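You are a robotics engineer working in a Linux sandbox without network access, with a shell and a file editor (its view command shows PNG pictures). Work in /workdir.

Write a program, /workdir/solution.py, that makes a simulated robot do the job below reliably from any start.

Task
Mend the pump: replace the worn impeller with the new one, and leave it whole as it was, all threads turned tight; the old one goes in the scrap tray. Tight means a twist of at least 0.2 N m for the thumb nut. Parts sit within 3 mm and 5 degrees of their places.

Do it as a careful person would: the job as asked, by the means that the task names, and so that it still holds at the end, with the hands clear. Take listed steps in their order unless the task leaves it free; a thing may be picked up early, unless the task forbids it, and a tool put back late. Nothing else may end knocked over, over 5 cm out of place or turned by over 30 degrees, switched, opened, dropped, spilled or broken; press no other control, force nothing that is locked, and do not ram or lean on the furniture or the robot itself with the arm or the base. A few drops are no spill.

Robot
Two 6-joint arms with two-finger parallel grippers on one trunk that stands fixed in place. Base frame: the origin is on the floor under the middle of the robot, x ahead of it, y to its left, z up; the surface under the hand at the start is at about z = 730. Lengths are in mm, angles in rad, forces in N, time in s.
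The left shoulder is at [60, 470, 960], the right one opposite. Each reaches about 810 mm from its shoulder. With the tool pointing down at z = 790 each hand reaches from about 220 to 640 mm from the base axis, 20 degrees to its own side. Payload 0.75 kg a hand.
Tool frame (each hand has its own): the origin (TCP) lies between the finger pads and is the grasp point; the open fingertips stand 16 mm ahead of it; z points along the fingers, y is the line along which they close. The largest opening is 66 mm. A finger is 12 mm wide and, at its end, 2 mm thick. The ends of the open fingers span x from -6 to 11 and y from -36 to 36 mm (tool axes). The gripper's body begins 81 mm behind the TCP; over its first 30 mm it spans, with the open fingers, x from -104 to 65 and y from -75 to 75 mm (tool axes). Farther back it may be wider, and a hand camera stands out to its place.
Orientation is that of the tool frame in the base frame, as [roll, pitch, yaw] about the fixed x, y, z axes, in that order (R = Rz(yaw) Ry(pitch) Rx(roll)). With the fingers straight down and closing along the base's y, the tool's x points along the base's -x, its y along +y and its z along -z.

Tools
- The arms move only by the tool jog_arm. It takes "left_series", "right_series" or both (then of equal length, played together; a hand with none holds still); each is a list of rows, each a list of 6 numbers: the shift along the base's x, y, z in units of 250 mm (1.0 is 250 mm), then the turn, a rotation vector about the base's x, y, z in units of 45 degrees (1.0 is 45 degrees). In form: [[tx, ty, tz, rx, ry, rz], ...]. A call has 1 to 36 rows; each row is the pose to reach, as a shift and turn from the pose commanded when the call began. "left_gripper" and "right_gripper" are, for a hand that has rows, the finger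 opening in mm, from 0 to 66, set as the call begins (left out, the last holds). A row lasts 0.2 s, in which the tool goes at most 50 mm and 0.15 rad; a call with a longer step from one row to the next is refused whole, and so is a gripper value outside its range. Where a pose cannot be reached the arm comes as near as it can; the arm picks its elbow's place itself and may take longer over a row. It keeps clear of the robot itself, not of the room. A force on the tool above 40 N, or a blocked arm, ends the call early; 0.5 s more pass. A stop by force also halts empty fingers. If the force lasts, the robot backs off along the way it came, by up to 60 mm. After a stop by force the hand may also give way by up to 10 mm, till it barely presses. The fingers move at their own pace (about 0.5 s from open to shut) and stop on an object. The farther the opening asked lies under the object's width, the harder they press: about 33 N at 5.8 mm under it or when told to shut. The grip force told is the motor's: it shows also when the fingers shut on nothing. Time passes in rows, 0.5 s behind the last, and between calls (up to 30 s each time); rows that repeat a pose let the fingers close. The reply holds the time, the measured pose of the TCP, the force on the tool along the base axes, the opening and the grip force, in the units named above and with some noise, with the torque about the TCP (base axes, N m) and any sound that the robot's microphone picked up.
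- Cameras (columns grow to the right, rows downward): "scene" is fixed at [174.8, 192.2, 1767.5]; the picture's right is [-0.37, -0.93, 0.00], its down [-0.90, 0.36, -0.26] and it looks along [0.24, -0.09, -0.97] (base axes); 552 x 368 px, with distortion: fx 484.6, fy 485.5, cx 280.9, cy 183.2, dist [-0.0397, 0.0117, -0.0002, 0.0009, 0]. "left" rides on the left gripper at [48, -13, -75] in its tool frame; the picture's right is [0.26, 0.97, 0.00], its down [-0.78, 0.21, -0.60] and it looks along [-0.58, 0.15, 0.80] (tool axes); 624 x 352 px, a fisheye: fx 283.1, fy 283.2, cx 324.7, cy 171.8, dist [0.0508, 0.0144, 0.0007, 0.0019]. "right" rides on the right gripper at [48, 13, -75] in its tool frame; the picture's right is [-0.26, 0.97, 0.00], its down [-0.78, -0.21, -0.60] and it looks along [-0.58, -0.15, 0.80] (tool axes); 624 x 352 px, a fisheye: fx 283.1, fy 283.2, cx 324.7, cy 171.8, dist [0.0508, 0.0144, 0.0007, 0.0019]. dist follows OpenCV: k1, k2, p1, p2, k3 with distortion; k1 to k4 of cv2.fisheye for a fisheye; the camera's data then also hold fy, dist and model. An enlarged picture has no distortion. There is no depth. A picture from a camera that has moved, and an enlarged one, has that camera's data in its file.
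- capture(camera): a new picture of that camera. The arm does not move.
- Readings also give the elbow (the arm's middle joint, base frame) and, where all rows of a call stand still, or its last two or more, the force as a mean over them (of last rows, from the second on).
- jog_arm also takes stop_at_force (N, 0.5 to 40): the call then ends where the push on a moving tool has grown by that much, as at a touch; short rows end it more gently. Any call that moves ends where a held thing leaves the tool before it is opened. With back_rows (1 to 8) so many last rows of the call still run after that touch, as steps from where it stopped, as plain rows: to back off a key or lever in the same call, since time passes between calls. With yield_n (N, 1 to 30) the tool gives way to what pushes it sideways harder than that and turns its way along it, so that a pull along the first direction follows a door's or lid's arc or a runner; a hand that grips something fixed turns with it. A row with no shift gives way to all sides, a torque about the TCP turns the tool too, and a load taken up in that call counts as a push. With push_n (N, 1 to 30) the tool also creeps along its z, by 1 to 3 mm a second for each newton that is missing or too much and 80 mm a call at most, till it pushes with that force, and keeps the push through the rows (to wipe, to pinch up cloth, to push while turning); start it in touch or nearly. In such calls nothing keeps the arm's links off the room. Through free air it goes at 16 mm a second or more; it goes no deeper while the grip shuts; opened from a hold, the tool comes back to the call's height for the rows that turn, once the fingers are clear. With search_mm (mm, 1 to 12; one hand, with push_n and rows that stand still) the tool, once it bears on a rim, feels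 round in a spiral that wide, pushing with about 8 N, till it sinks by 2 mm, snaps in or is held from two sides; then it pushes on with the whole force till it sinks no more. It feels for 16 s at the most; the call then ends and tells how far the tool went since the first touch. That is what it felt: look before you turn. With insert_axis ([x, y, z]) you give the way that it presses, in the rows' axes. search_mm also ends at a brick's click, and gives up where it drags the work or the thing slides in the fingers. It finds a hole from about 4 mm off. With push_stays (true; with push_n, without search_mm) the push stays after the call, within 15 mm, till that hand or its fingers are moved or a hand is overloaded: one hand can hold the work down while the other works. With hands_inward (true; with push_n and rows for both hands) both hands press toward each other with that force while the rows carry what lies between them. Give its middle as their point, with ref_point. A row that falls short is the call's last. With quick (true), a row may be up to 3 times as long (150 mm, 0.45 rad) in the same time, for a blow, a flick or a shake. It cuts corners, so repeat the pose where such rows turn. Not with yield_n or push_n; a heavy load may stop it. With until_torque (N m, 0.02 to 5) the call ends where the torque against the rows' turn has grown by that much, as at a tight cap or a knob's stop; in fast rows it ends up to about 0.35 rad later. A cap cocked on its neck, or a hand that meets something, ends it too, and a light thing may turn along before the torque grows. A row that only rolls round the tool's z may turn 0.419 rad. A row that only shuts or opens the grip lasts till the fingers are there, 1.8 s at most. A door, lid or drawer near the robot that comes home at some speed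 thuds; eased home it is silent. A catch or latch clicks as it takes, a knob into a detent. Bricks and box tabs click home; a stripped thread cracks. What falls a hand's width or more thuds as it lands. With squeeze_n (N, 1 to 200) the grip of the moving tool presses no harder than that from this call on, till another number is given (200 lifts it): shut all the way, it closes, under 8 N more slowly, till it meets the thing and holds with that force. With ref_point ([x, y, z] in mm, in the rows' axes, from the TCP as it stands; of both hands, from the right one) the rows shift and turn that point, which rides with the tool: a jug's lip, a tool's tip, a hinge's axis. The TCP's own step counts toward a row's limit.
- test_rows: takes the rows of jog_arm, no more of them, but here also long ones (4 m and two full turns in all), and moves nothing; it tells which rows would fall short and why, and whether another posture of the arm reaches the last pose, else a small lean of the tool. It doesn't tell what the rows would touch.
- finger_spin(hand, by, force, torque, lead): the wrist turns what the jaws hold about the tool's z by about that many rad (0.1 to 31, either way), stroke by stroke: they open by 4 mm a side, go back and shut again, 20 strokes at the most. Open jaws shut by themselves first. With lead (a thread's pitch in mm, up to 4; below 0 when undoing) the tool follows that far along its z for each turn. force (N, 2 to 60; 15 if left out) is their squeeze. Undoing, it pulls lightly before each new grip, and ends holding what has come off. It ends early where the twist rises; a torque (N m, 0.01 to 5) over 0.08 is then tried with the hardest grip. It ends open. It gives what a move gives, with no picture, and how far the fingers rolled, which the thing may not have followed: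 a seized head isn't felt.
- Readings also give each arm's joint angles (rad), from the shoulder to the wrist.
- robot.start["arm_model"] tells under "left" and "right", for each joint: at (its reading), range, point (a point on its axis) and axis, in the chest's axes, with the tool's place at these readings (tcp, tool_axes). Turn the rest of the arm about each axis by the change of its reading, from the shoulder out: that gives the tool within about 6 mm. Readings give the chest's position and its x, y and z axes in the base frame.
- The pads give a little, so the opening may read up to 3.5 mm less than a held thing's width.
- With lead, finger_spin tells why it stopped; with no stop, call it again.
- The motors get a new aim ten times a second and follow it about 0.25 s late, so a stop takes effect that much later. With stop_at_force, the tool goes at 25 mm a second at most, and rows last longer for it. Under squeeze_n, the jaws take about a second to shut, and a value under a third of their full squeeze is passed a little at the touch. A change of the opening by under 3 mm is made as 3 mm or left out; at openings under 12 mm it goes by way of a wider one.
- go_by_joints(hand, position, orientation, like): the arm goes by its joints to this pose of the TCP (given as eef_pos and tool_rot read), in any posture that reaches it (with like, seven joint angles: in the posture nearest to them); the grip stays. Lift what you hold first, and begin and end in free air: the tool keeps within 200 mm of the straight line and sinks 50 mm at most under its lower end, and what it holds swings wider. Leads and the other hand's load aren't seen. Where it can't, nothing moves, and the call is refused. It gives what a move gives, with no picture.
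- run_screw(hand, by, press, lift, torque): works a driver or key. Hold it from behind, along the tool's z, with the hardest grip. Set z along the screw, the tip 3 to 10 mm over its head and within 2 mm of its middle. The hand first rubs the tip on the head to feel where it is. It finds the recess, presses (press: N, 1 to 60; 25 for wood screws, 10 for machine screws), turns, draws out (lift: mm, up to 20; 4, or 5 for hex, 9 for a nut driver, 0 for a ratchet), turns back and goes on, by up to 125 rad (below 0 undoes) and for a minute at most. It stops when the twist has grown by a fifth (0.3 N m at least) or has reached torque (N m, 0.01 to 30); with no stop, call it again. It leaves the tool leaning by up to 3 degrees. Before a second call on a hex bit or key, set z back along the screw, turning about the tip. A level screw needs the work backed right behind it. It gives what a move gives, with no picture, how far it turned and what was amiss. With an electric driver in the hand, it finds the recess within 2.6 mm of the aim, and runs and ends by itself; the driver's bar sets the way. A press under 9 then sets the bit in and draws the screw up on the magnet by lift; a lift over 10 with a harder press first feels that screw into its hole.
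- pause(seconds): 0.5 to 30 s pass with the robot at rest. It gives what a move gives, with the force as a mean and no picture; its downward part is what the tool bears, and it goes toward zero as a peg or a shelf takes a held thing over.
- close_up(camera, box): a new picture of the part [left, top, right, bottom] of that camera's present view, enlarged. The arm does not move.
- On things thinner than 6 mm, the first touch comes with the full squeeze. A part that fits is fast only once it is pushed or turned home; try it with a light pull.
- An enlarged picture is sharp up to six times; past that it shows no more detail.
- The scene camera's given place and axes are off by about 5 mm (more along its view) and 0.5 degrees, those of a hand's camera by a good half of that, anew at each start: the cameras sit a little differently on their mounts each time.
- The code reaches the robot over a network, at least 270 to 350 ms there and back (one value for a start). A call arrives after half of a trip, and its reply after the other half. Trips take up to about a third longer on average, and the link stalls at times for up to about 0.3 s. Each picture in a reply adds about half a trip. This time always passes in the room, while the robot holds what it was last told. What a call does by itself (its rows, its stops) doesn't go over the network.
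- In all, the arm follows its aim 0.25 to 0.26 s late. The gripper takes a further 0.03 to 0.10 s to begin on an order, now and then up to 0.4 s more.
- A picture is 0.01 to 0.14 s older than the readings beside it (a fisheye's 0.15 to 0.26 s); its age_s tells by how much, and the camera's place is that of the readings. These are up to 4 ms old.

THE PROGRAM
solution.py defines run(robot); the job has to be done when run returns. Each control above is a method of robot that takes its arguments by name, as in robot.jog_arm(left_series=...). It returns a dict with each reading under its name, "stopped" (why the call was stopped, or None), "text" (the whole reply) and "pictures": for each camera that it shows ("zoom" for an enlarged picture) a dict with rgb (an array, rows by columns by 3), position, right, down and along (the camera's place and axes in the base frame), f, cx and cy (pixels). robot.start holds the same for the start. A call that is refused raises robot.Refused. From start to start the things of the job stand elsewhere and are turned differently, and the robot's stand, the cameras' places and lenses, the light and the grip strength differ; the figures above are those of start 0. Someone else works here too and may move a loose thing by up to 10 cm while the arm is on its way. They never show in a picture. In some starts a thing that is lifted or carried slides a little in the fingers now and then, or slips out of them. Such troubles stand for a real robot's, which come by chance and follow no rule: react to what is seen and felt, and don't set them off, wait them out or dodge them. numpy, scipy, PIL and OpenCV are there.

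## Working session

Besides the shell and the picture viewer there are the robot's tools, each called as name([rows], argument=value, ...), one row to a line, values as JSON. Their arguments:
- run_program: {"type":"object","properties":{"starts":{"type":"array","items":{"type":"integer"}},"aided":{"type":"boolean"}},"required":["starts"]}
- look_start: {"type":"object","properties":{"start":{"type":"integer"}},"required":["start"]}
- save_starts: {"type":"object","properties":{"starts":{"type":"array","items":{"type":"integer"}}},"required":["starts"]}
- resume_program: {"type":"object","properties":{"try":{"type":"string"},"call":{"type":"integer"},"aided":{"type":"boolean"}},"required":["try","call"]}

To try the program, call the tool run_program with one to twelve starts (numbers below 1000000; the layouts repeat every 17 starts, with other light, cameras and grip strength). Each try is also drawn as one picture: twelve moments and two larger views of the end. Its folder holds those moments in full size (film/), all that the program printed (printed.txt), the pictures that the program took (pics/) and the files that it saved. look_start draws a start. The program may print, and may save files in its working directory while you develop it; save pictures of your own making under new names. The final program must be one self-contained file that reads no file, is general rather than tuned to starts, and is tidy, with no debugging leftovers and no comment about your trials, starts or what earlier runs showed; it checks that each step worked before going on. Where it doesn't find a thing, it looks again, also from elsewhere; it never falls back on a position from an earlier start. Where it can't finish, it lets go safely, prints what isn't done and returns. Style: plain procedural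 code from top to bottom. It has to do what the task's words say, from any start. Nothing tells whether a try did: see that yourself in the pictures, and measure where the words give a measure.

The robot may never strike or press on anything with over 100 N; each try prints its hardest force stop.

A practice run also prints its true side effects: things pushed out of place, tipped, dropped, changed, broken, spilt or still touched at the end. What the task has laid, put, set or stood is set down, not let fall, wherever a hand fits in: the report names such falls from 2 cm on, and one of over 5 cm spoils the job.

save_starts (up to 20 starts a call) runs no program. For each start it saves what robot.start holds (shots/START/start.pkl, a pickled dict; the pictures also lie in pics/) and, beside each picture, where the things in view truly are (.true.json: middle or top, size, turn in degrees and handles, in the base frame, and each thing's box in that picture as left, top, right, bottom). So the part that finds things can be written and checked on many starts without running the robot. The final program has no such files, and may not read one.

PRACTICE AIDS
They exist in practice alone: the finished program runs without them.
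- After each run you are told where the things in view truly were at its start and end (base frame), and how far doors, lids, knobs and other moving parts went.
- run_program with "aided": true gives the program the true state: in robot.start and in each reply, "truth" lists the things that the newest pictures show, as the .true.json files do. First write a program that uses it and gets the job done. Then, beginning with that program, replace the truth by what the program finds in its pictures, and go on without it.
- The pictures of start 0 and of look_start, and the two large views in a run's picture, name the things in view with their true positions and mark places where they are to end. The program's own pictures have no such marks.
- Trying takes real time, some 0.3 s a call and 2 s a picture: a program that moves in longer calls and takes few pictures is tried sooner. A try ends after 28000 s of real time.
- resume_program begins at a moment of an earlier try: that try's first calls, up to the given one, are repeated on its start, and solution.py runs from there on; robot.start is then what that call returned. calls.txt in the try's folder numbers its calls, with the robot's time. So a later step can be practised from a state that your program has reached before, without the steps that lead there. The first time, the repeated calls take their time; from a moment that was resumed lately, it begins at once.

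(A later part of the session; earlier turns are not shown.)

run_program(starts=[140,141,142,143,144,145,146,147,148,149,150,151], aided=true)

```text
start 140: the program ran to its end; ended at 540 s after 250 calls; force stops 0; side effects: none; picture: runs/047_start140/film.png
truly, at the start (base frame, mm): new impeller middle [446.0, -21.0, 753.0], turned -179.0 degrees; pump cover middle [429.0, 130.0, 852.0], turned -90.0 degrees; inlet strainer middle [429.0, 130.0, 863.0], turned -90.0 degrees; thumb nut middle [429.0, 196.0, 858.0], turned -90.0 degrees; thumb nut middle [429.0, 64.0, 858.0], turned -90.0 degrees; scrap tray top [339.0, -140.0, 746.0], turned -90.0 degrees; scrap tray middle [339.0, -140.0, 754.0], turned -90.0 degrees; coolant pump middle [436.0, 130.0, 802.0], turned -90.0 degrees; pump board middle [409.0, 130.0, 742.0], turned -90.0 degrees
truly, at the end (base frame, mm): new impeller middle [446.0, -21.0, 753.0], turned -179.0 degrees; pump cover middle [482.0, 435.0, 754.0], turned -90.0 degrees; inlet strainer middle [348.0, 437.0, 759.0], turned -90.0 degrees; hub cap middle [264.0, 413.0, 749.0], turned -29.0 degrees; thumb nut middle [429.0, 309.0, 750.0], turned -173.0 degrees; thumb nut middle [362.0, 308.0, 750.0], turned -169.0 degrees; worn impeller middle [430.0, 130.0, 831.0], turned -90.0 degrees; scrap tray top [339.0, -140.0, 746.0], turned -90.0 degrees
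Trouble: the right thumb nut slipped out of the fingers.
Trouble: the strainer slipped out of the fingers.
Trouble: the cover slipped out of the fingers.
Trouble: the hub cap slipped out of the fingers.
Trouble: the left arm fell short: out of reach.
Trouble: the left arm fell short: out of reach.
Trouble: the left arm fell short: out of reach.
Trouble: the left arm fell short: out of reach.
Trouble: the left arm fell short: out of reach.
Trouble: the left arm fell short: out of reach.
Trouble: the left arm fell short: out of reach.
Trouble: the left arm fell short: out of reach.
Trouble: the hub cap slipped out of the fingers.
Not done: pull off the hub cap; lay the worn impeller in the scrap tray; fit the new impeller; press on the hub cap; fit the cover; fit the strainer; tighten the right thumb nut; tighten the left thumb nut.

start 141: the program ran to its end; ended at 1095 s after 512 calls; force stops 0; side effects: none; picture: runs/047_start141/film.png
truly, at the start (base frame, mm): new impeller middle [538.0, -184.0, 753.0], turned 43.0 degrees; pump cover middle [429.0, 130.0, 852.0], turned -90.0 degrees; inlet strainer middle [429.0, 130.0, 863.0], turned -90.0 degrees; thumb nut middle [429.0, 196.0, 858.0], turned -90.0 degrees; thumb nut middle [429.0, 64.0, 858.0], turned -90.0 degrees; scrap tray top [339.0, -140.0, 746.0], turned -90.0 degrees; coolant pump middle [436.0, 130.0, 802.0], turned -90.0 degrees; scrap tray middle [339.0, -140.0, 754.0], turned -90.0 degrees; pump board middle [409.0, 130.0, 742.0], turned -90.0 degrees; leaflet middle [713.0, 110.0, 863.0], turned -86.0 degrees
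truly, at the end (base frame, mm): new impeller middle [429.0, 130.0, 831.0], turned -172.0 degrees; pump cover middle [485.0, 435.0, 754.0], turned -91.0 degrees; inlet strainer middle [348.0, 435.0, 759.0], turned -90.0 degrees; hub cap middle [281.0, 218.0, 749.0], turned -129.0 degrees; thumb nut middle [430.0, 310.0, 750.0], turned -168.0 degrees; thumb nut middle [362.0, 307.0, 750.0], turned 171.0 degrees; worn impeller middle [340.0, -138.0, 757.0], turned -150.0 degrees; scrap tray top [339.0, -140.0, 746.0], turned -90.0 degrees
Trouble: the right thumb nut slipped out of the fingers.
Trouble: the left thumb nut slipped out of the fingers.
Trouble: the strainer slipped out of the fingers.
Trouble: the cover slipped out of the fingers.
Trouble: the hub cap slipped out of the fingers.
Trouble: the worn impeller slipped out of the fingers.
Trouble: the new impeller slipped out of the fingers.
Trouble: the hub cap slipped out of the fingers.
Trouble: the hub cap is not where it was.
Trouble: the left arm fell short: out of reach.
Trouble: the left arm fell short: out of reach.
Trouble: the left arm fell short: out of reach.
Trouble: the left arm fell short: out of reach.
Trouble: the left arm fell short: out of reach.
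Trouble: the left arm fell short: out of reach.
Not done: press on the hub cap; fit the cover; fit the strainer; tighten the right thumb nut; tighten the left thumb nut.

start 142: the program ran to its end; ended at 2030 s after 934 calls; force stops 0; side effects: none; picture: runs/047_start142/film.png
truly, at the start (base frame, mm): new impeller middle [474.0, -146.0, 753.0], turned 95.0 degrees; pump cover middle [429.0, 130.0, 852.0], turned -90.0 degrees; inlet strainer middle [429.0, 130.0, 863.0], turned -90.0 degrees; thumb nut middle [429.0, 196.0, 858.0], turned -90.0 degrees; thumb nut middle [429.0, 64.0, 858.0], turned -90.0 degrees; scrap tray top [339.0, -140.0, 746.0], turned -90.0 degrees; scrap tray middle [339.0, -140.0, 754.0], turned -90.0 degrees; coolant pump middle [436.0, 130.0, 802.0], turned -90.0 degrees; pump board middle [409.0, 130.0, 742.0], turned -90.0 degrees
truly, at the end (base frame, mm): pump cover middle [430.0, 131.0, 852.0], turned -90.0 degrees; inlet strainer middle [431.0, 132.0, 863.0], turned -90.0 degrees; thumb nut middle [430.0, 197.0, 858.0], turned 71.0 degrees; thumb nut middle [430.0, 65.0, 858.0], turned -64.0 degrees; worn impeller middle [339.0, -140.0, 757.0], turned -103.0 degrees; scrap tray top [338.0, -140.0, 746.0], turned -90.0 degrees
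Trouble: the right thumb nut slipped out of the fingers.
Trouble: the strainer slipped out of the fingers.
Trouble: the cover slipped out of the fingers.
Trouble: the hub cap slipped out of the fingers.
Trouble: the worn impeller slipped out of the fingers.
Trouble: the worn impeller could not be approached.
Trouble: the worn impeller could not be approached.
Trouble: the worn impeller could not be approached.
Trouble: the new impeller slipped out of the fingers.
Trouble: the hub cap slipped out of the fingers.
Trouble: the cover slipped out of the fingers.
Trouble: the strainer slipped out of the fingers.
Trouble: the right thumb nut slipped out of the fingers.
Trouble: the right thumb nut is not on its seat.
Trouble: the left arm fell short: out of reach.
Trouble: the left thumb nut slipped out of the fingers.
Trouble: the left thumb nut is not on its seat.
Trouble: the left thumb nut is not where it was.
Trouble: the left thumb nut is not where it was.
The pump is mended.

start 143: the program ran to its end; ended at 1737 s after 828 calls; force stops 0; side effects: none; picture: runs/047_start143/film.png
truly, at the start (base frame, mm): new impeller middle [442.0, -59.0, 753.0], turned -92.0 degrees; pump cover middle [479.0, 80.0, 852.0], turned -90.0 degrees; inlet strainer middle [479.0, 80.0, 863.0], turned -90.0 degrees; thumb nut middle [479.0, 146.0, 858.0], turned -90.0 degrees; thumb nut middle [479.0, 14.0, 858.0], turned -90.0 degrees; scrap tray top [389.0, -190.0, 746.0], turned -90.0 degrees; coolant pump middle [486.0, 80.0, 802.0], turned -90.0 degrees; pump board middle [459.0, 80.0, 742.0], turned -90.0 degrees; scrap tray middle [389.0, -190.0, 754.0], turned -90.0 degrees
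truly, at the end (base frame, mm): pump cover middle [478.0, 81.0, 852.0], turned -90.0 degrees; inlet strainer middle [479.0, 80.0, 863.0], turned 90.0 degrees; thumb nut middle [478.0, 147.0, 858.0], turned 136.0 degrees; thumb nut middle [478.0, 15.0, 858.0], turned -108.0 degrees; worn impeller middle [390.0, -189.0, 757.0], turned -165.0 degrees; scrap tray top [389.0, -190.0, 746.0], turned -90.0 degrees
Trouble: the right thumb nut slipped out of the fingers.
Trouble: the left thumb nut slipped out of the fingers.
Trouble: the strainer slipped out of the fingers.
Trouble: the cover slipped out of the fingers.
Trouble: the hub cap slipped out of the fingers.
Trouble: the worn impeller slipped out of the fingers.
Trouble: the worn impeller is not where it was.
Trouble: the new impeller slipped out of the fingers.
Trouble: the cover slipped out of the fingers.
Trouble: the strainer slipped out of the fingers.
Trouble: the right thumb nut slipped out of the fingers.
Trouble: the left thumb nut slipped out of the fingers.
The pump is mended.

start 144: the program ran to its end; ended at 1723 s after 782 calls; force stops 0; side effects: none; picture: runs/047_start144/film.png
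truly, at the start (base frame, mm): new impeller middle [505.0, -166.0, 753.0], turned -71.0 degrees; pump cover middle [429.0, 130.0, 852.0], turned -90.0 degrees; inlet strainer middle [429.0, 130.0, 863.0], turned -90.0 degrees; thumb nut middle [429.0, 196.0, 858.0], turned -90.0 degrees; thumb nut middle [429.0, 64.0, 858.0], turned -90.0 degrees; scrap tray top [339.0, -140.0, 746.0], turned -90.0 degrees; coolant pump middle [436.0, 130.0, 802.0], turned -90.0 degrees; pump board middle [409.0, 130.0, 742.0], turned -90.0 degrees; scrap tray middle [339.0, -140.0, 754.0], turned -90.0 degrees; leaflet middle [698.0, 162.0, 863.0], turned -94.0 degrees
truly, at the end (base frame, mm): pump cover middle [431.0, 128.0, 852.0], turned -90.0 degrees; inlet strainer middle [431.0, 128.0, 863.0], turned -90.0 degrees; thumb nut middle [430.0, 195.0, 858.0], turned 153.0 degrees; thumb nut middle [430.0, 63.0, 858.0], turned 107.0 degrees; worn impeller middle [340.0, -139.0, 757.0], turned -106.0 degrees; scrap tray top [340.0, -139.0, 746.0], turned -90.0 degrees
Trouble: the right thumb nut slipped out of the fingers.
Trouble: the left thumb nut slipped out of the fingers.
Trouble: the strainer slipped out of the fingers.
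Trouble: the cover slipped out of the fingers.
Trouble: the hub cap slipped out of the fingers.
Trouble: the hub cap slipped out of the fingers.
Trouble: the cover slipped out of the fingers.
Trouble: the strainer slipped out of the fingers.
Trouble: the right thumb nut could not be approached.
Trouble: the left thumb nut slipped out of the fingers.
The pump is mended.

start 145: the program ran to its end; ended at 1773 s after 653 calls; force stops 0; side effects: none; picture: runs/047_start145/film.png
truly, at the start (base frame, mm): new impeller middle [478.0, -239.0, 753.0], turned -119.0 degrees; pump cover middle [379.0, 80.0, 852.0], turned -90.0 degrees; inlet strainer middle [379.0, 80.0, 863.0], turned -90.0 degrees; thumb nut middle [379.0, 146.0, 858.0], turned -90.0 degrees; thumb nut middle [379.0, 14.0, 858.0], turned -90.0 degrees; scrap tray top [457.0, -76.0, 746.0], turned -179.0 degrees; coolant pump middle [386.0, 80.0, 802.0], turned -90.0 degrees; pump board middle [359.0, 80.0, 742.0], turned -90.0 degrees; scrap tray middle [457.0, -76.0, 754.0], turned -179.0 degrees; leaflet middle [670.0, 64.0, 863.0], turned -99.0 degrees
truly, at the end (base frame, mm): new impeller middle [380.0, 79.0, 831.0], turned -40.0 degrees; pump cover middle [550.0, 199.0, 742.0], turned -90.0 degrees; inlet strainer middle [298.0, 383.0, 759.0], turned -90.0 degrees; hub cap middle [380.0, 80.0, 849.0], turned 21.0 degrees; thumb nut middle [371.0, 280.0, 750.0], turned 3.0 degrees; thumb nut middle [308.0, 260.0, 750.0], turned -155.0 degrees; worn impeller middle [458.0, -74.0, 757.0], turned -149.0 degrees; scrap tray top [457.0, -76.0, 746.0], turned -179.0 degrees
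Trouble: the right thumb nut slipped out of the fingers.
Trouble: the left thumb nut slipped out of the fingers.
Trouble: the strainer slipped out of the fingers.
Trouble: the cover slipped out of the fingers.
Trouble: the hub cap slipped out of the fingers.
Trouble: the worn impeller slipped out of the fingers.
Trouble: the hub cap slipped out of the fingers.
Trouble: the fingers missed the cover.
Trouble: the cover is not where it was.
Trouble: the cover is not where it was.
Trouble: the cover is not where it was.
Trouble: the cover is not where it was.
Trouble: the cover is not where it was.
Trouble: the cover is not where it was.
Trouble: the cover is not to be found.
Not done: fit the cover; fit the strainer; tighten the right thumb nut; tighten the left thumb nut.

start 146: the program ran to its end; ended at 2141 s after 1037 calls; force stops 0; side effects: none; picture: runs/047_start146/film.png
truly, at the start (base frame, mm): new impeller middle [553.0, -243.0, 753.0], turned 10.0 degrees; pump cover middle [479.0, 80.0, 852.0], turned -90.0 degrees; inlet strainer middle [479.0, 80.0, 863.0], turned -90.0 degrees; thumb nut middle [479.0, 146.0, 858.0], turned -90.0 degrees; thumb nut middle [479.0, 14.0, 858.0], turned -90.0 degrees; scrap tray top [389.0, -190.0, 746.0], turned -90.0 degrees; coolant pump middle [486.0, 80.0, 802.0], turned -90.0 degrees; pump board middle [459.0, 80.0, 742.0], turned -90.0 degrees; scrap tray middle [389.0, -190.0, 754.0], turned -90.0 degrees
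truly, at the end (base frame, mm): pump cover middle [479.0, 80.0, 852.0], turned -90.0 degrees; inlet strainer middle [478.0, 80.0, 863.0], turned -90.0 degrees; thumb nut middle [478.0, 145.0, 858.0], turned -107.0 degrees; thumb nut middle [478.0, 13.0, 858.0], turned 93.0 degrees; worn impeller middle [391.0, -189.0, 757.0], turned 127.0 degrees; scrap tray top [389.0, -190.0, 746.0], turned -90.0 degrees
Trouble: the right thumb nut slipped out of the fingers.
Trouble: the left thumb nut slipped out of the fingers.
Trouble: the strainer slipped out of the fingers.
Trouble: the cover slipped out of the fingers.
Trouble: the cover slipped out of the fingers.
Trouble: the worn impeller slipped out of the fingers.
Trouble: the new impeller slipped out of the fingers.
Trouble: the new impeller did not go on.
Trouble: the cover slipped out of the fingers.
Trouble: the strainer slipped out of the fingers.
Trouble: the right thumb nut slipped out of the fingers.
Trouble: the left thumb nut slipped out of the fingers.
The pump is mended.

start 147: the program ran to its end; ended at 1421 s after 445 calls; force stops 0; side effects: none; picture: runs/047_start147/film.png
truly, at the start (base frame, mm): new impeller middle [476.0, -158.0, 753.0], turned -29.0 degrees; pump cover middle [429.0, 130.0, 852.0], turned -90.0 degrees; inlet strainer middle [429.0, 130.0, 863.0], turned -90.0 degrees; thumb nut middle [429.0, 196.0, 858.0], turned -90.0 degrees; thumb nut middle [429.0, 64.0, 858.0], turned -90.0 degrees; scrap tray top [339.0, -140.0, 746.0], turned -90.0 degrees; coolant pump middle [436.0, 130.0, 802.0], turned -90.0 degrees; pump board middle [409.0, 130.0, 742.0], turned -90.0 degrees; scrap tray middle [339.0, -140.0, 754.0], turned -90.0 degrees
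truly, at the end (base frame, mm): new impeller middle [476.0, -158.0, 753.0], turned -29.0 degrees; pump cover middle [465.0, 230.0, 798.0], turned -32.0 degrees; inlet strainer middle [351.0, 436.0, 759.0], turned -90.0 degrees; hub cap middle [430.0, 130.0, 849.0], turned -90.0 degrees; thumb nut middle [426.0, 325.0, 750.0], turned -163.0 degrees; thumb nut middle [367.0, 314.0, 755.0], turned 155.0 degrees; worn impeller middle [430.0, 130.0, 831.0], turned -90.0 degrees; scrap tray top [339.0, -140.0, 746.0], turned -90.0 degrees
Trouble: the right thumb nut slipped out of the fingers.
Trouble: the right thumb nut slipped out of the fingers.
Trouble: the strainer slipped out of the fingers.
Trouble: the cover slipped out of the fingers.
Trouble: the cover is not where it was.
Trouble: the cover is not where it was.
Trouble: the cover is not where it was.
Trouble: the cover is not to be found.
Trouble: the cover is not where it was.
Trouble: the cover is not where it was.
Trouble: the cover is not where it was.
Not done: take off the cover; pull off the hub cap; lay the worn impeller in the scrap tray; fit the new impeller; press on the hub cap; fit the cover; fit the strainer; tighten the right thumb nut; tighten the left thumb nut.

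start 148: the program ran to its end; ended at 965 s after 437 calls; force stops 0; side effects: none; picture: runs/047_start148/film.png
truly, at the start (base frame, mm): new impeller middle [415.0, 36.0, 753.0], turned 177.0 degrees; pump cover middle [429.0, 180.0, 852.0], turned -90.0 degrees; inlet strainer middle [429.0, 180.0, 863.0], turned -90.0 degrees; thumb nut middle [429.0, 246.0, 858.0], turned -90.0 degrees; thumb nut middle [429.0, 114.0, 858.0], turned -90.0 degrees; scrap tray top [430.0, -117.0, 746.0], turned 40.0 degrees; scrap tray middle [430.0, -117.0, 754.0], turned 40.0 degrees; coolant pump middle [436.0, 180.0, 802.0], turned -90.0 degrees; pump board middle [409.0, 180.0, 742.0], turned -90.0 degrees
truly, at the end (base frame, mm): new impeller middle [430.0, 179.0, 831.0], turned 98.0 degrees; pump cover middle [482.0, 482.0, 754.0], turned -90.0 degrees; inlet strainer middle [347.0, 483.0, 759.0], turned -90.0 degrees; hub cap middle [262.0, 455.0, 749.0], turned -47.0 degrees; thumb nut middle [428.0, 359.0, 750.0], turned 166.0 degrees; thumb nut middle [358.0, 359.0, 750.0], turned -152.0 degrees; worn impeller middle [430.0, -117.0, 757.0], turned -133.0 degrees; scrap tray top [430.0, -117.0, 746.0], turned 40.0 degrees
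Trouble: the right thumb nut slipped out of the fingers.
Trouble: the left thumb nut slipped out of the fingers.
Trouble: the strainer slipped out of the fingers.
Trouble: the worn impeller slipped out of the fingers.
Trouble: the hub cap slipped out of the fingers.
Trouble: the hub cap is not where it was.
Trouble: the left arm fell short: out of reach.
Trouble: the left arm fell short: out of reach.
Trouble: the left arm fell short: out of reach.
Trouble: the left arm fell short: out of reach.
Trouble: the left arm fell short: out of reach.
Trouble: the left arm fell short: out of reach.
Not done: press on the hub cap; fit the cover; fit the strainer; tighten the right thumb nut; tighten the left thumb nut.

start 149: the program ran to its end; ended at 1098 s after 527 calls; force stops 0; side effects: none; picture: runs/047_start149/film.png
truly, at the start (base frame, mm): new impeller middle [485.0, -155.0, 753.0], turned -34.0 degrees; pump cover middle [429.0, 130.0, 852.0], turned -90.0 degrees; inlet strainer middle [429.0, 130.0, 863.0], turned -90.0 degrees; thumb nut middle [429.0, 196.0, 858.0], turned -90.0 degrees; thumb nut middle [429.0, 64.0, 858.0], turned -90.0 degrees; scrap tray top [339.0, -140.0, 746.0], turned -90.0 degrees; scrap tray middle [339.0, -140.0, 754.0], turned -90.0 degrees; coolant pump middle [436.0, 130.0, 802.0], turned -90.0 degrees; pump board middle [409.0, 130.0, 742.0], turned -90.0 degrees
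truly, at the end (base frame, mm): pump cover middle [430.0, 131.0, 852.0], turned -90.0 degrees; inlet strainer middle [431.0, 129.0, 863.0], turned -90.0 degrees; thumb nut middle [429.0, 311.0, 750.0], turned -163.0 degrees; thumb nut middle [356.0, 218.0, 752.0], turned -41.0 degrees; worn impeller middle [339.0, -139.0, 757.0], turned -155.0 degrees; scrap tray top [339.0, -140.0, 746.0], turned -90.0 degrees
Trouble: the right thumb nut slipped out of the fingers.
Trouble: the strainer slipped out of the fingers.
Trouble: the cover slipped out of the fingers.
Trouble: the hub cap slipped out of the fingers.
Trouble: the worn impeller slipped out of the fingers.
Trouble: the new impeller slipped out of the fingers.
Trouble: the hub cap slipped out of the fingers.
Trouble: the cover slipped out of the fingers.
Trouble: the strainer slipped out of the fingers.
Trouble: the right thumb nut slipped out of the fingers.
Trouble: something is in the way of the hand.
Trouble: something is in the way of the hand.
Trouble: something is in the way of the hand.
Trouble: something is in the way of the hand.
Trouble: something is in the way of the hand.
Trouble: something is in the way of the hand.
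Trouble: something is in the way of the hand.
Not done: tighten the right thumb nut; tighten the left thumb nut.

start 150: the program ran to its end; ended at 644 s after 295 calls; force stops 0; side effects: none; picture: runs/047_start150/film.png
truly, at the start (base frame, mm): new impeller middle [371.0, -63.0, 753.0], turned -10.0 degrees; pump cover middle [379.0, 80.0, 852.0], turned -90.0 degrees; inlet strainer middle [379.0, 80.0, 863.0], turned -90.0 degrees; thumb nut middle [379.0, 146.0, 858.0], turned -90.0 degrees; thumb nut middle [379.0, 14.0, 858.0], turned -90.0 degrees; scrap tray top [384.0, -207.0, 746.0], turned -71.0 degrees; coolant pump middle [386.0, 80.0, 802.0], turned -90.0 degrees; pump board middle [359.0, 80.0, 742.0], turned -90.0 degrees; scrap tray middle [384.0, -207.0, 754.0], turned -71.0 degrees; leaflet middle [682.0, 72.0, 863.0], turned -96.0 degrees
truly, at the end (base frame, mm): new impeller middle [371.0, -63.0, 753.0], turned -10.0 degrees; pump cover middle [434.0, 385.0, 754.0], turned -90.0 degrees; inlet strainer middle [345.0, 272.0, 767.0], turned -91.0 degrees; hub cap middle [364.0, 110.0, 838.0], turned 167.0 degrees; thumb nut middle [381.0, 259.0, 750.0], turned -171.0 degrees; thumb nut middle [310.0, 258.0, 750.0], turned -158.0 degrees; worn impeller middle [380.0, 80.0, 831.0], turned -89.0 degrees; scrap tray top [384.0, -207.0, 746.0], turned -71.0 degrees
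Trouble: the right thumb nut slipped out of the fingers.
Trouble: the strainer slipped out of the fingers.
Trouble: the cover slipped out of the fingers.
Trouble: the hub cap slipped out of the fingers.
Trouble: the fingers missed the hub cap.
Trouble: the hub cap is not where it was.
Trouble: the fingers missed the hub cap.
Trouble: the hub cap slipped out of the fingers.
Trouble: the hub cap slipped out of the fingers.
Trouble: the hub cap is not where it was.
Trouble: the fingers missed the hub cap.
Not done: pull off the hub cap; lay the worn impeller in the scrap tray; fit the new impeller; press on the hub cap; fit the cover; fit the strainer; tighten the right thumb nut; tighten the left thumb nut.

start 151: the program ran to its end; ended at 839 s after 342 calls; force stops 0; side effects: impeller worn was dropped, not set down; picture: runs/047_start151/film.png
truly, at the start (base frame, mm): new impeller middle [477.0, -29.0, 753.0], turned -11.0 degrees; pump cover middle [429.0, 130.0, 852.0], turned -90.0 degrees; inlet strainer middle [429.0, 130.0, 863.0], turned -90.0 degrees; thumb nut middle [429.0, 196.0, 858.0], turned -90.0 degrees; thumb nut middle [429.0, 64.0, 858.0], turned -90.0 degrees; scrap tray top [339.0, -140.0, 746.0], turned -90.0 degrees; scrap tray middle [339.0, -140.0, 754.0], turned -90.0 degrees; coolant pump middle [436.0, 130.0, 802.0], turned -90.0 degrees; pump board middle [409.0, 130.0, 742.0], turned -90.0 degrees
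truly, at the end (base frame, mm): new impeller middle [477.0, -29.0, 753.0], turned -11.0 degrees; pump cover middle [482.0, 436.0, 754.0], turned -90.0 degrees; inlet strainer middle [350.0, 436.0, 759.0], turned -90.0 degrees; hub cap middle [502.0, 311.0, 749.0], turned -59.0 degrees; thumb nut middle [365.0, 244.0, 750.0], turned -147.0 degrees; thumb nut middle [359.0, 317.0, 755.0], turned -23.0 degrees; worn impeller middle [334.0, 27.0, 753.0], turned 147.0 degrees; scrap tray top [339.0, -140.0, 746.0], turned -90.0 degrees
Trouble: the right thumb nut slipped out of the fingers.
Trouble: the right thumb nut is not where it was.
Trouble: the left thumb nut slipped out of the fingers.
Trouble: the strainer slipped out of the fingers.
Trouble: the cover slipped out of the fingers.
Trouble: the hub cap slipped out of the fingers.
Trouble: the worn impeller slipped out of the fingers.
Trouble: the worn impeller is not where it was.
Trouble: the worn impeller is not where it was.
Trouble: the worn impeller is not where it was.
Trouble: the worn impeller is not where it was.
Trouble: the worn impeller is not where it was.
Trouble: the worn impeller is not where it was.
Trouble: the worn impeller is not where it was.
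Not done: lay the worn impeller in the scrap tray; fit the new impeller; press on the hub cap; fit the cover; fit the strainer; tighten the right thumb nut; tighten the left thumb nut.
```

```bash
cd /workdir && ls && wc -l src/*.py && python3 dev2/drops.py 047 2>&1 | cut -c1-220 | head -230
```

```text
dev
dev2
pics
runs
shots
solution.py
src
src_old1
src_old2
src_old3
src_old4
src_old5
src_old6
src_old7
start0
v.png
v2.png
   87 src/p1_geometry.py
   89 src/p2_solids.py
  201 src/p3_things.py
  176 src/p4_vision.py
  235 src/p5_arms.py
  290 src/p6_looking.py
  431 src/p7_handling.py
  148 src/p8_job.py
 1657 total
== 047_start140 Not done: pull off the hub cap; lay the worn impeller in the
   01 @63 nut(-67,180,30) -> @72 z2 t0 [true +7,+4 z8 t0]
   03 @136 strainer(-81,307,31) -> @143 z0 t0 [true +8,+6 z17 t0]
   04 @160 cover(53,305,25) -> @167 z-2 t0 [true +7,+5 z12 t0]
   05 @177 cap(-2,1,161) -> @184 z116 t151 [true +9,+2 z111 t29] | 197 set_down arm fell short: out of reach | 203 set_down arm fell short: out of reach | 211 set_down arm fell short: out of reach | 217 set_down arm fell
   06 | 239 set_down arm fell short: out of reach @240 cap(-164,300,47) -> @249 z10 t179 [true +6,+6 z7 t180]
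== 047_start141 Not done: press on the hub cap; fit the cover; fit the strai
   01 @67 nut(-0,-66,130) -> @75 z117 t0 [true +6,-5 z122 t0]
   02 @170 nut(-1,180,30) -> @179 z2 t0 [true +4,-4 z8 t0]
   03 @187 strainer(-1,0,115) -> @194 z104 t0 [true +5,-4 z121 t0]
   04 @224 cover(-0,0,133) -> @231 z97 t0 [true +4,-3 z110 t0]
   05 @260 cap(61,146,163) -> @267 z0 t0 [true +2,-4 z7 t0]
   06 @277 worn(-0,-1,127) -> @283 z78 t0 [true +4,-4 z89 t0]
   07 @353 new(112,-313,15) -> @360 z2 t0 [true +3,-3 z11 t0]
   08 @427 cap(59,140,139) -> @434 z10 t179 [true +1,-4 z7 t180] | 456 set_down hub cap is not where it was | 469 pick arm fell short: out of reach | 477 pick arm fell short: out of reach | 485 pick arm fell short: out o
== 047_start142 The pump is mended.
   01 @62 nut(-69,179,151) -> @71 z2 t0 [true -10,+5 z8 t0]
   03 @134 strainer(-2,2,150) -> @140 z104 t0 [true -9,+5 z121 t0]
   04 @173 cover(48,306,156) -> @178 z-3 t0 [true -12,+6 z12 t0]
   05 @194 cap(72,179,28) -> @203 z-1 t0 [true -12,+5 z7 t0]
   06 @217 worn(-129,-121,31) -> @224 z-1 t0 [true -9,+6 z11 t0] | 252 pick worn impeller could not be approached | 274 pick worn impeller could not be approached | 296 pick worn impeller could not be approached
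   07 @354 new(8,-242,150) -> @359 z2 t0 [true -8,+7 z11 t0]
   08 @430 cap(72,173,137) -> @437 z-1 t0 [true -11,+5 z7 t0]
   09 @499 cover(1,11,155) -> @505 z119 t0 [true -10,+6 z132 t0]
   10 @550 strainer(-1,1,152) -> @556 z104 t0 [true -9,+5 z121 t0]
   11 @589 nut(-78,172,137) -> @596 z-0 t0 [true -9,+4 z8 t180] | 619 install nut is not on its seat | 637 insert arm fell short: out of reach
   12 @766 nut(-7,170,138) -> @773 z-1 t0 [true -9,+5 z8 t180] | 797 install nut is not on its seat | 800 pick nut is not where it was | 814 pick nut is not where it was
== 047_start143 The pump is mended.
   01 @101 nut(-70,180,26) -> @110 z2 t0 [true -10,-1 z8 t0]
   02 @151 nut(-1,177,29) -> @160 z2 t0 [true -10,-2 z8 t0]
   03 @169 strainer(0,-1,133) -> @176 z104 t0 [true -11,-1 z121 t0]
   04 @214 cover(52,304,141) -> @221 z-4 t0 [true -10,-2 z12 t0]
   05 @233 cap(-2,1,156) -> @240 z100 t0 [true -12,-1 z108 t0]
   06 @279 worn(-132,-95,155) -> @285 z79 t7 [true -147,-99 z11 t0] | 288 pick worn impeller is not where it was
   07 @339 new(-37,-140,14) -> @346 z0 t0 [true -12,+0 z11 t0]
   09 @445 cover(0,-0,123) -> @453 z97 t0 [true -12,-1 z110 t0]
   10 @493 strainer(-68,242,148) -> @498 z6 t0 [true -12,-3 z27 t7]
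   11 @542 nut(-76,171,137) -> @549 z21 t178 [true -9,-2 z8 t180]
   12 @741 nut(-7,169,133) -> @748 z2 t0 [true -10,-2 z8 t0]
== 047_start144 The pump is mended.
   01 @62 nut(-28,36,158) -> @71 z117 t0 [true +13,-9 z112 t0]
   02 @146 nut(-1,180,-0) -> @155 z2 t0 [true +6,-2 z8 t0]
   03 @166 strainer(-39,153,153) -> @171 z4 t0 [true +6,-2 z21 t3]
   04 @186 cover(53,305,28) -> @193 z-3 t0 [true +4,+0 z12 t0]
   05 @201 cap(-1,1,164) -> @208 z99 t0 [true +5,-0 z108 t0]
   08 @368 cap(70,173,142) -> @375 z10 t89 [true +8,+6 z9 t90]
   09 @461 cover(53,306,62) -> @468 z-3 t0 [true +3,-1 z12 t0]
   10 @506 strainer(-40,153,65) -> @513 z6 t0 [true +6,-3 z21 t3]
   11 | 577 pick nut could not be approached
   12 @699 nut(-8,174,134) -> @706 z2 t0 [true +6,-2 z8 t0]
== 047_start145 Not done: fit the cover; fit the strainer; tighten the right
   01 @62 nut(-70,180,29) -> @71 z2 t0 [true +8,-3 z8 t0]
   02 @110 nut(-1,67,125) -> @118 z117 t0 [true +8,-4 z122 t0]
   03 @176 strainer(-3,11,150) -> @182 z122 t0 [true +7,-2 z139 t2]
   04 | 212 park cover slipped out of fingers
   05 @231 cap(71,180,14) -> @240 z-0 t0 [true +7,-3 z7 t0]
   06 @249 worn(-1,1,145) -> @255 z78 t0 [true +8,-3 z89 t0]
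   08 @378 cap(68,174,136) -> @385 z6 t90 [true +2,-9 z9 t90]
   09 | 440 pick fingers missed cover | 445 pick cover is not where it was | 484 pick cover is not where it was | 522 pick cover is not where it was | 534 pick cover is not where it was | 572 pick cover is not where it w
== 047_start146 The pump is mended.
   01 @110 nut(-0,-65,134) -> @119 z117 t0 [true +5,-2 z122 t0]
   02 @219 nut(0,170,158) -> @226 z2 t0 [true +2,-0 z8 t0]
   03 @234 strainer(0,0,148) -> @240 z104 t0 [true +5,+0 z121 t0]
   04 | 272 pick cover slipped out of fingers @284 cover(-1,0,98) -> @292 z97 t0 [true +4,+0 z110 t0]
   06 | 349 park worn impeller slipped out of fingers
   07 @422 new(-75,-160,151) -> @427 z3 t0 [true +4,+2 z11 t0] | 476 insert new impeller did not go on
   09 @567 cover(0,-0,124) -> @574 z97 t0 [true +4,-0 z110 t0]
   10 @611 strainer(-42,147,146) -> @616 z6 t0 [true +3,-1 z21 t3]
   11 @674 nut(-77,168,138) -> @681 z22 t178 [true +4,-1 z8 t180]
   12 @904 nut(-5,159,136) -> @911 z22 t178 [true +4,-0 z8 t180]
== 047_start147 Not done: take off the cover; pull off the hub cap; lay the 
   01 | 66 park nut slipped out of fingers @82 nut(-40,180,22) -> @91 z22 t178 [true -5,+2 z8 t180]
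   03 @173 strainer(0,-0,133) -> @180 z105 t0 [true -7,+1 z121 t0]
   04 @214 cover(22,108,152) -> @222 z99 t8 [true +27,+102 z56 t68] | 225 pick cover is not where it was | 257 pick cover is not where it was | 293 pick cover is not where it was | 336 search cover is not to be found | 3
== 047_start148 Not done: press on the hub cap; fit the cover; fit the strai
   01 @62 nut(-69,179,29) -> @71 z2 t0 [true +6,+0 z8 t0]
   02 @117 nut(0,180,16) -> @126 z2 t0 [true +6,-0 z8 t0]
   03 @135 strainer(-83,304,152) -> @140 z1 t0 [true +6,-1 z17 t0]
   06 @196 worn(-130,-126,27) -> @203 z-1 t0 [true +7,+3 z11 t0]
   08 @311 cap(72,174,138) -> @318 z11 t179 [true +3,-2 z7 t180] | 341 set_down hub cap is not where it was | 363 pick arm fell short: out of reach | 373 pick arm fell short: out of reach | 378 pick arm fell short: out o
== 047_start149 Not done: tighten the right thumb nut; tighten the left thum
   01 @62 nut(-46,96,158) -> @69 z1 t0 [true -16,+5 z8 t3]
   03 @133 strainer(-58,214,151) -> @140 z-0 t0 [true -17,+6 z17 t0]
   04 @149 cover(51,305,154) -> @154 z-3 t0 [true -18,+7 z12 t0]
   05 @171 cap(72,179,15) -> @180 z-1 t0 [true -17,+6 z7 t0]
   06 @191 worn(-131,-119,152) -> @196 z-1 t0 [true -15,+7 z11 t0]
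   07 @246 new(-131,-120,6) -> @253 z2 t0 [true -13,+7 z11 t0]
   08 @296 cap(70,174,137) -> @303 z-1 t0 [true -18,+6 z7 t0]
   09 @370 cover(0,-1,124) -> @378 z97 t0 [true -16,+7 z110 t0]
   10 @421 strainer(-58,216,127) -> @426 z-0 t0 [true -16,+6 z17 t0]
   11 @467 nut(-56,98,142) -> @474 z5 t42 [true -22,+8 z10 t40] | 479 pick something is in way of hand | 486 pick something is in way of hand | 493 pick something is in way of hand | 500 pick something is in way of hand 
== 047_start150 Not done: pull off the hub cap; lay the worn impeller in the
   01 @65 nut(-69,179,31) -> @74 z2 t0 [true -5,+6 z8 t0]
   03 @141 strainer(-51,190,149) -> @146 z10 t20 [true +1,+7 z25 t20]
   04 @156 cover(55,305,157) -> @161 z-2 t0 [true -6,+6 z12 t0]
   05 @173 cap(-2,2,160) -> @180 z109 t163 [true -22,+32 z96 t180] | 201 pick fingers missed hub cap | 209 pick hub cap is not where it was | 231 pick fingers missed hub cap | 244 pick hub cap slipped out of fingers | 25
== 047_start151 Not done: lay the worn impeller in the scrap tray; fit the n
   01 @59 nut(-3,-60,156) -> @70 z132 t169 [true +8,-2 z114 t171] | 73 pick nut is not where it was
   02 @146 nut(-2,67,136) -> @153 z-0 t0 [true +2,+2 z8 t0]
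   03 @160 strainer(-1,1,133) -> @167 z104 t0 [true +2,+1 z121 t0]
   04 @198 cover(53,304,156) -> @203 z-3 t0 [true +1,+1 z12 t0]
   05 @210 cap(-0,-0,113) -> @219 z100 t0 [true +2,+1 z108 t0]
   06 @250 worn(-42,-40,151) -> @256 z81 t22 [true -84,-100 z11 t180] | 259 pick worn impeller is not where it was | 271 pick worn impeller is not where it was | 284 pick worn impeller is not where it was | 297 pick worn
```

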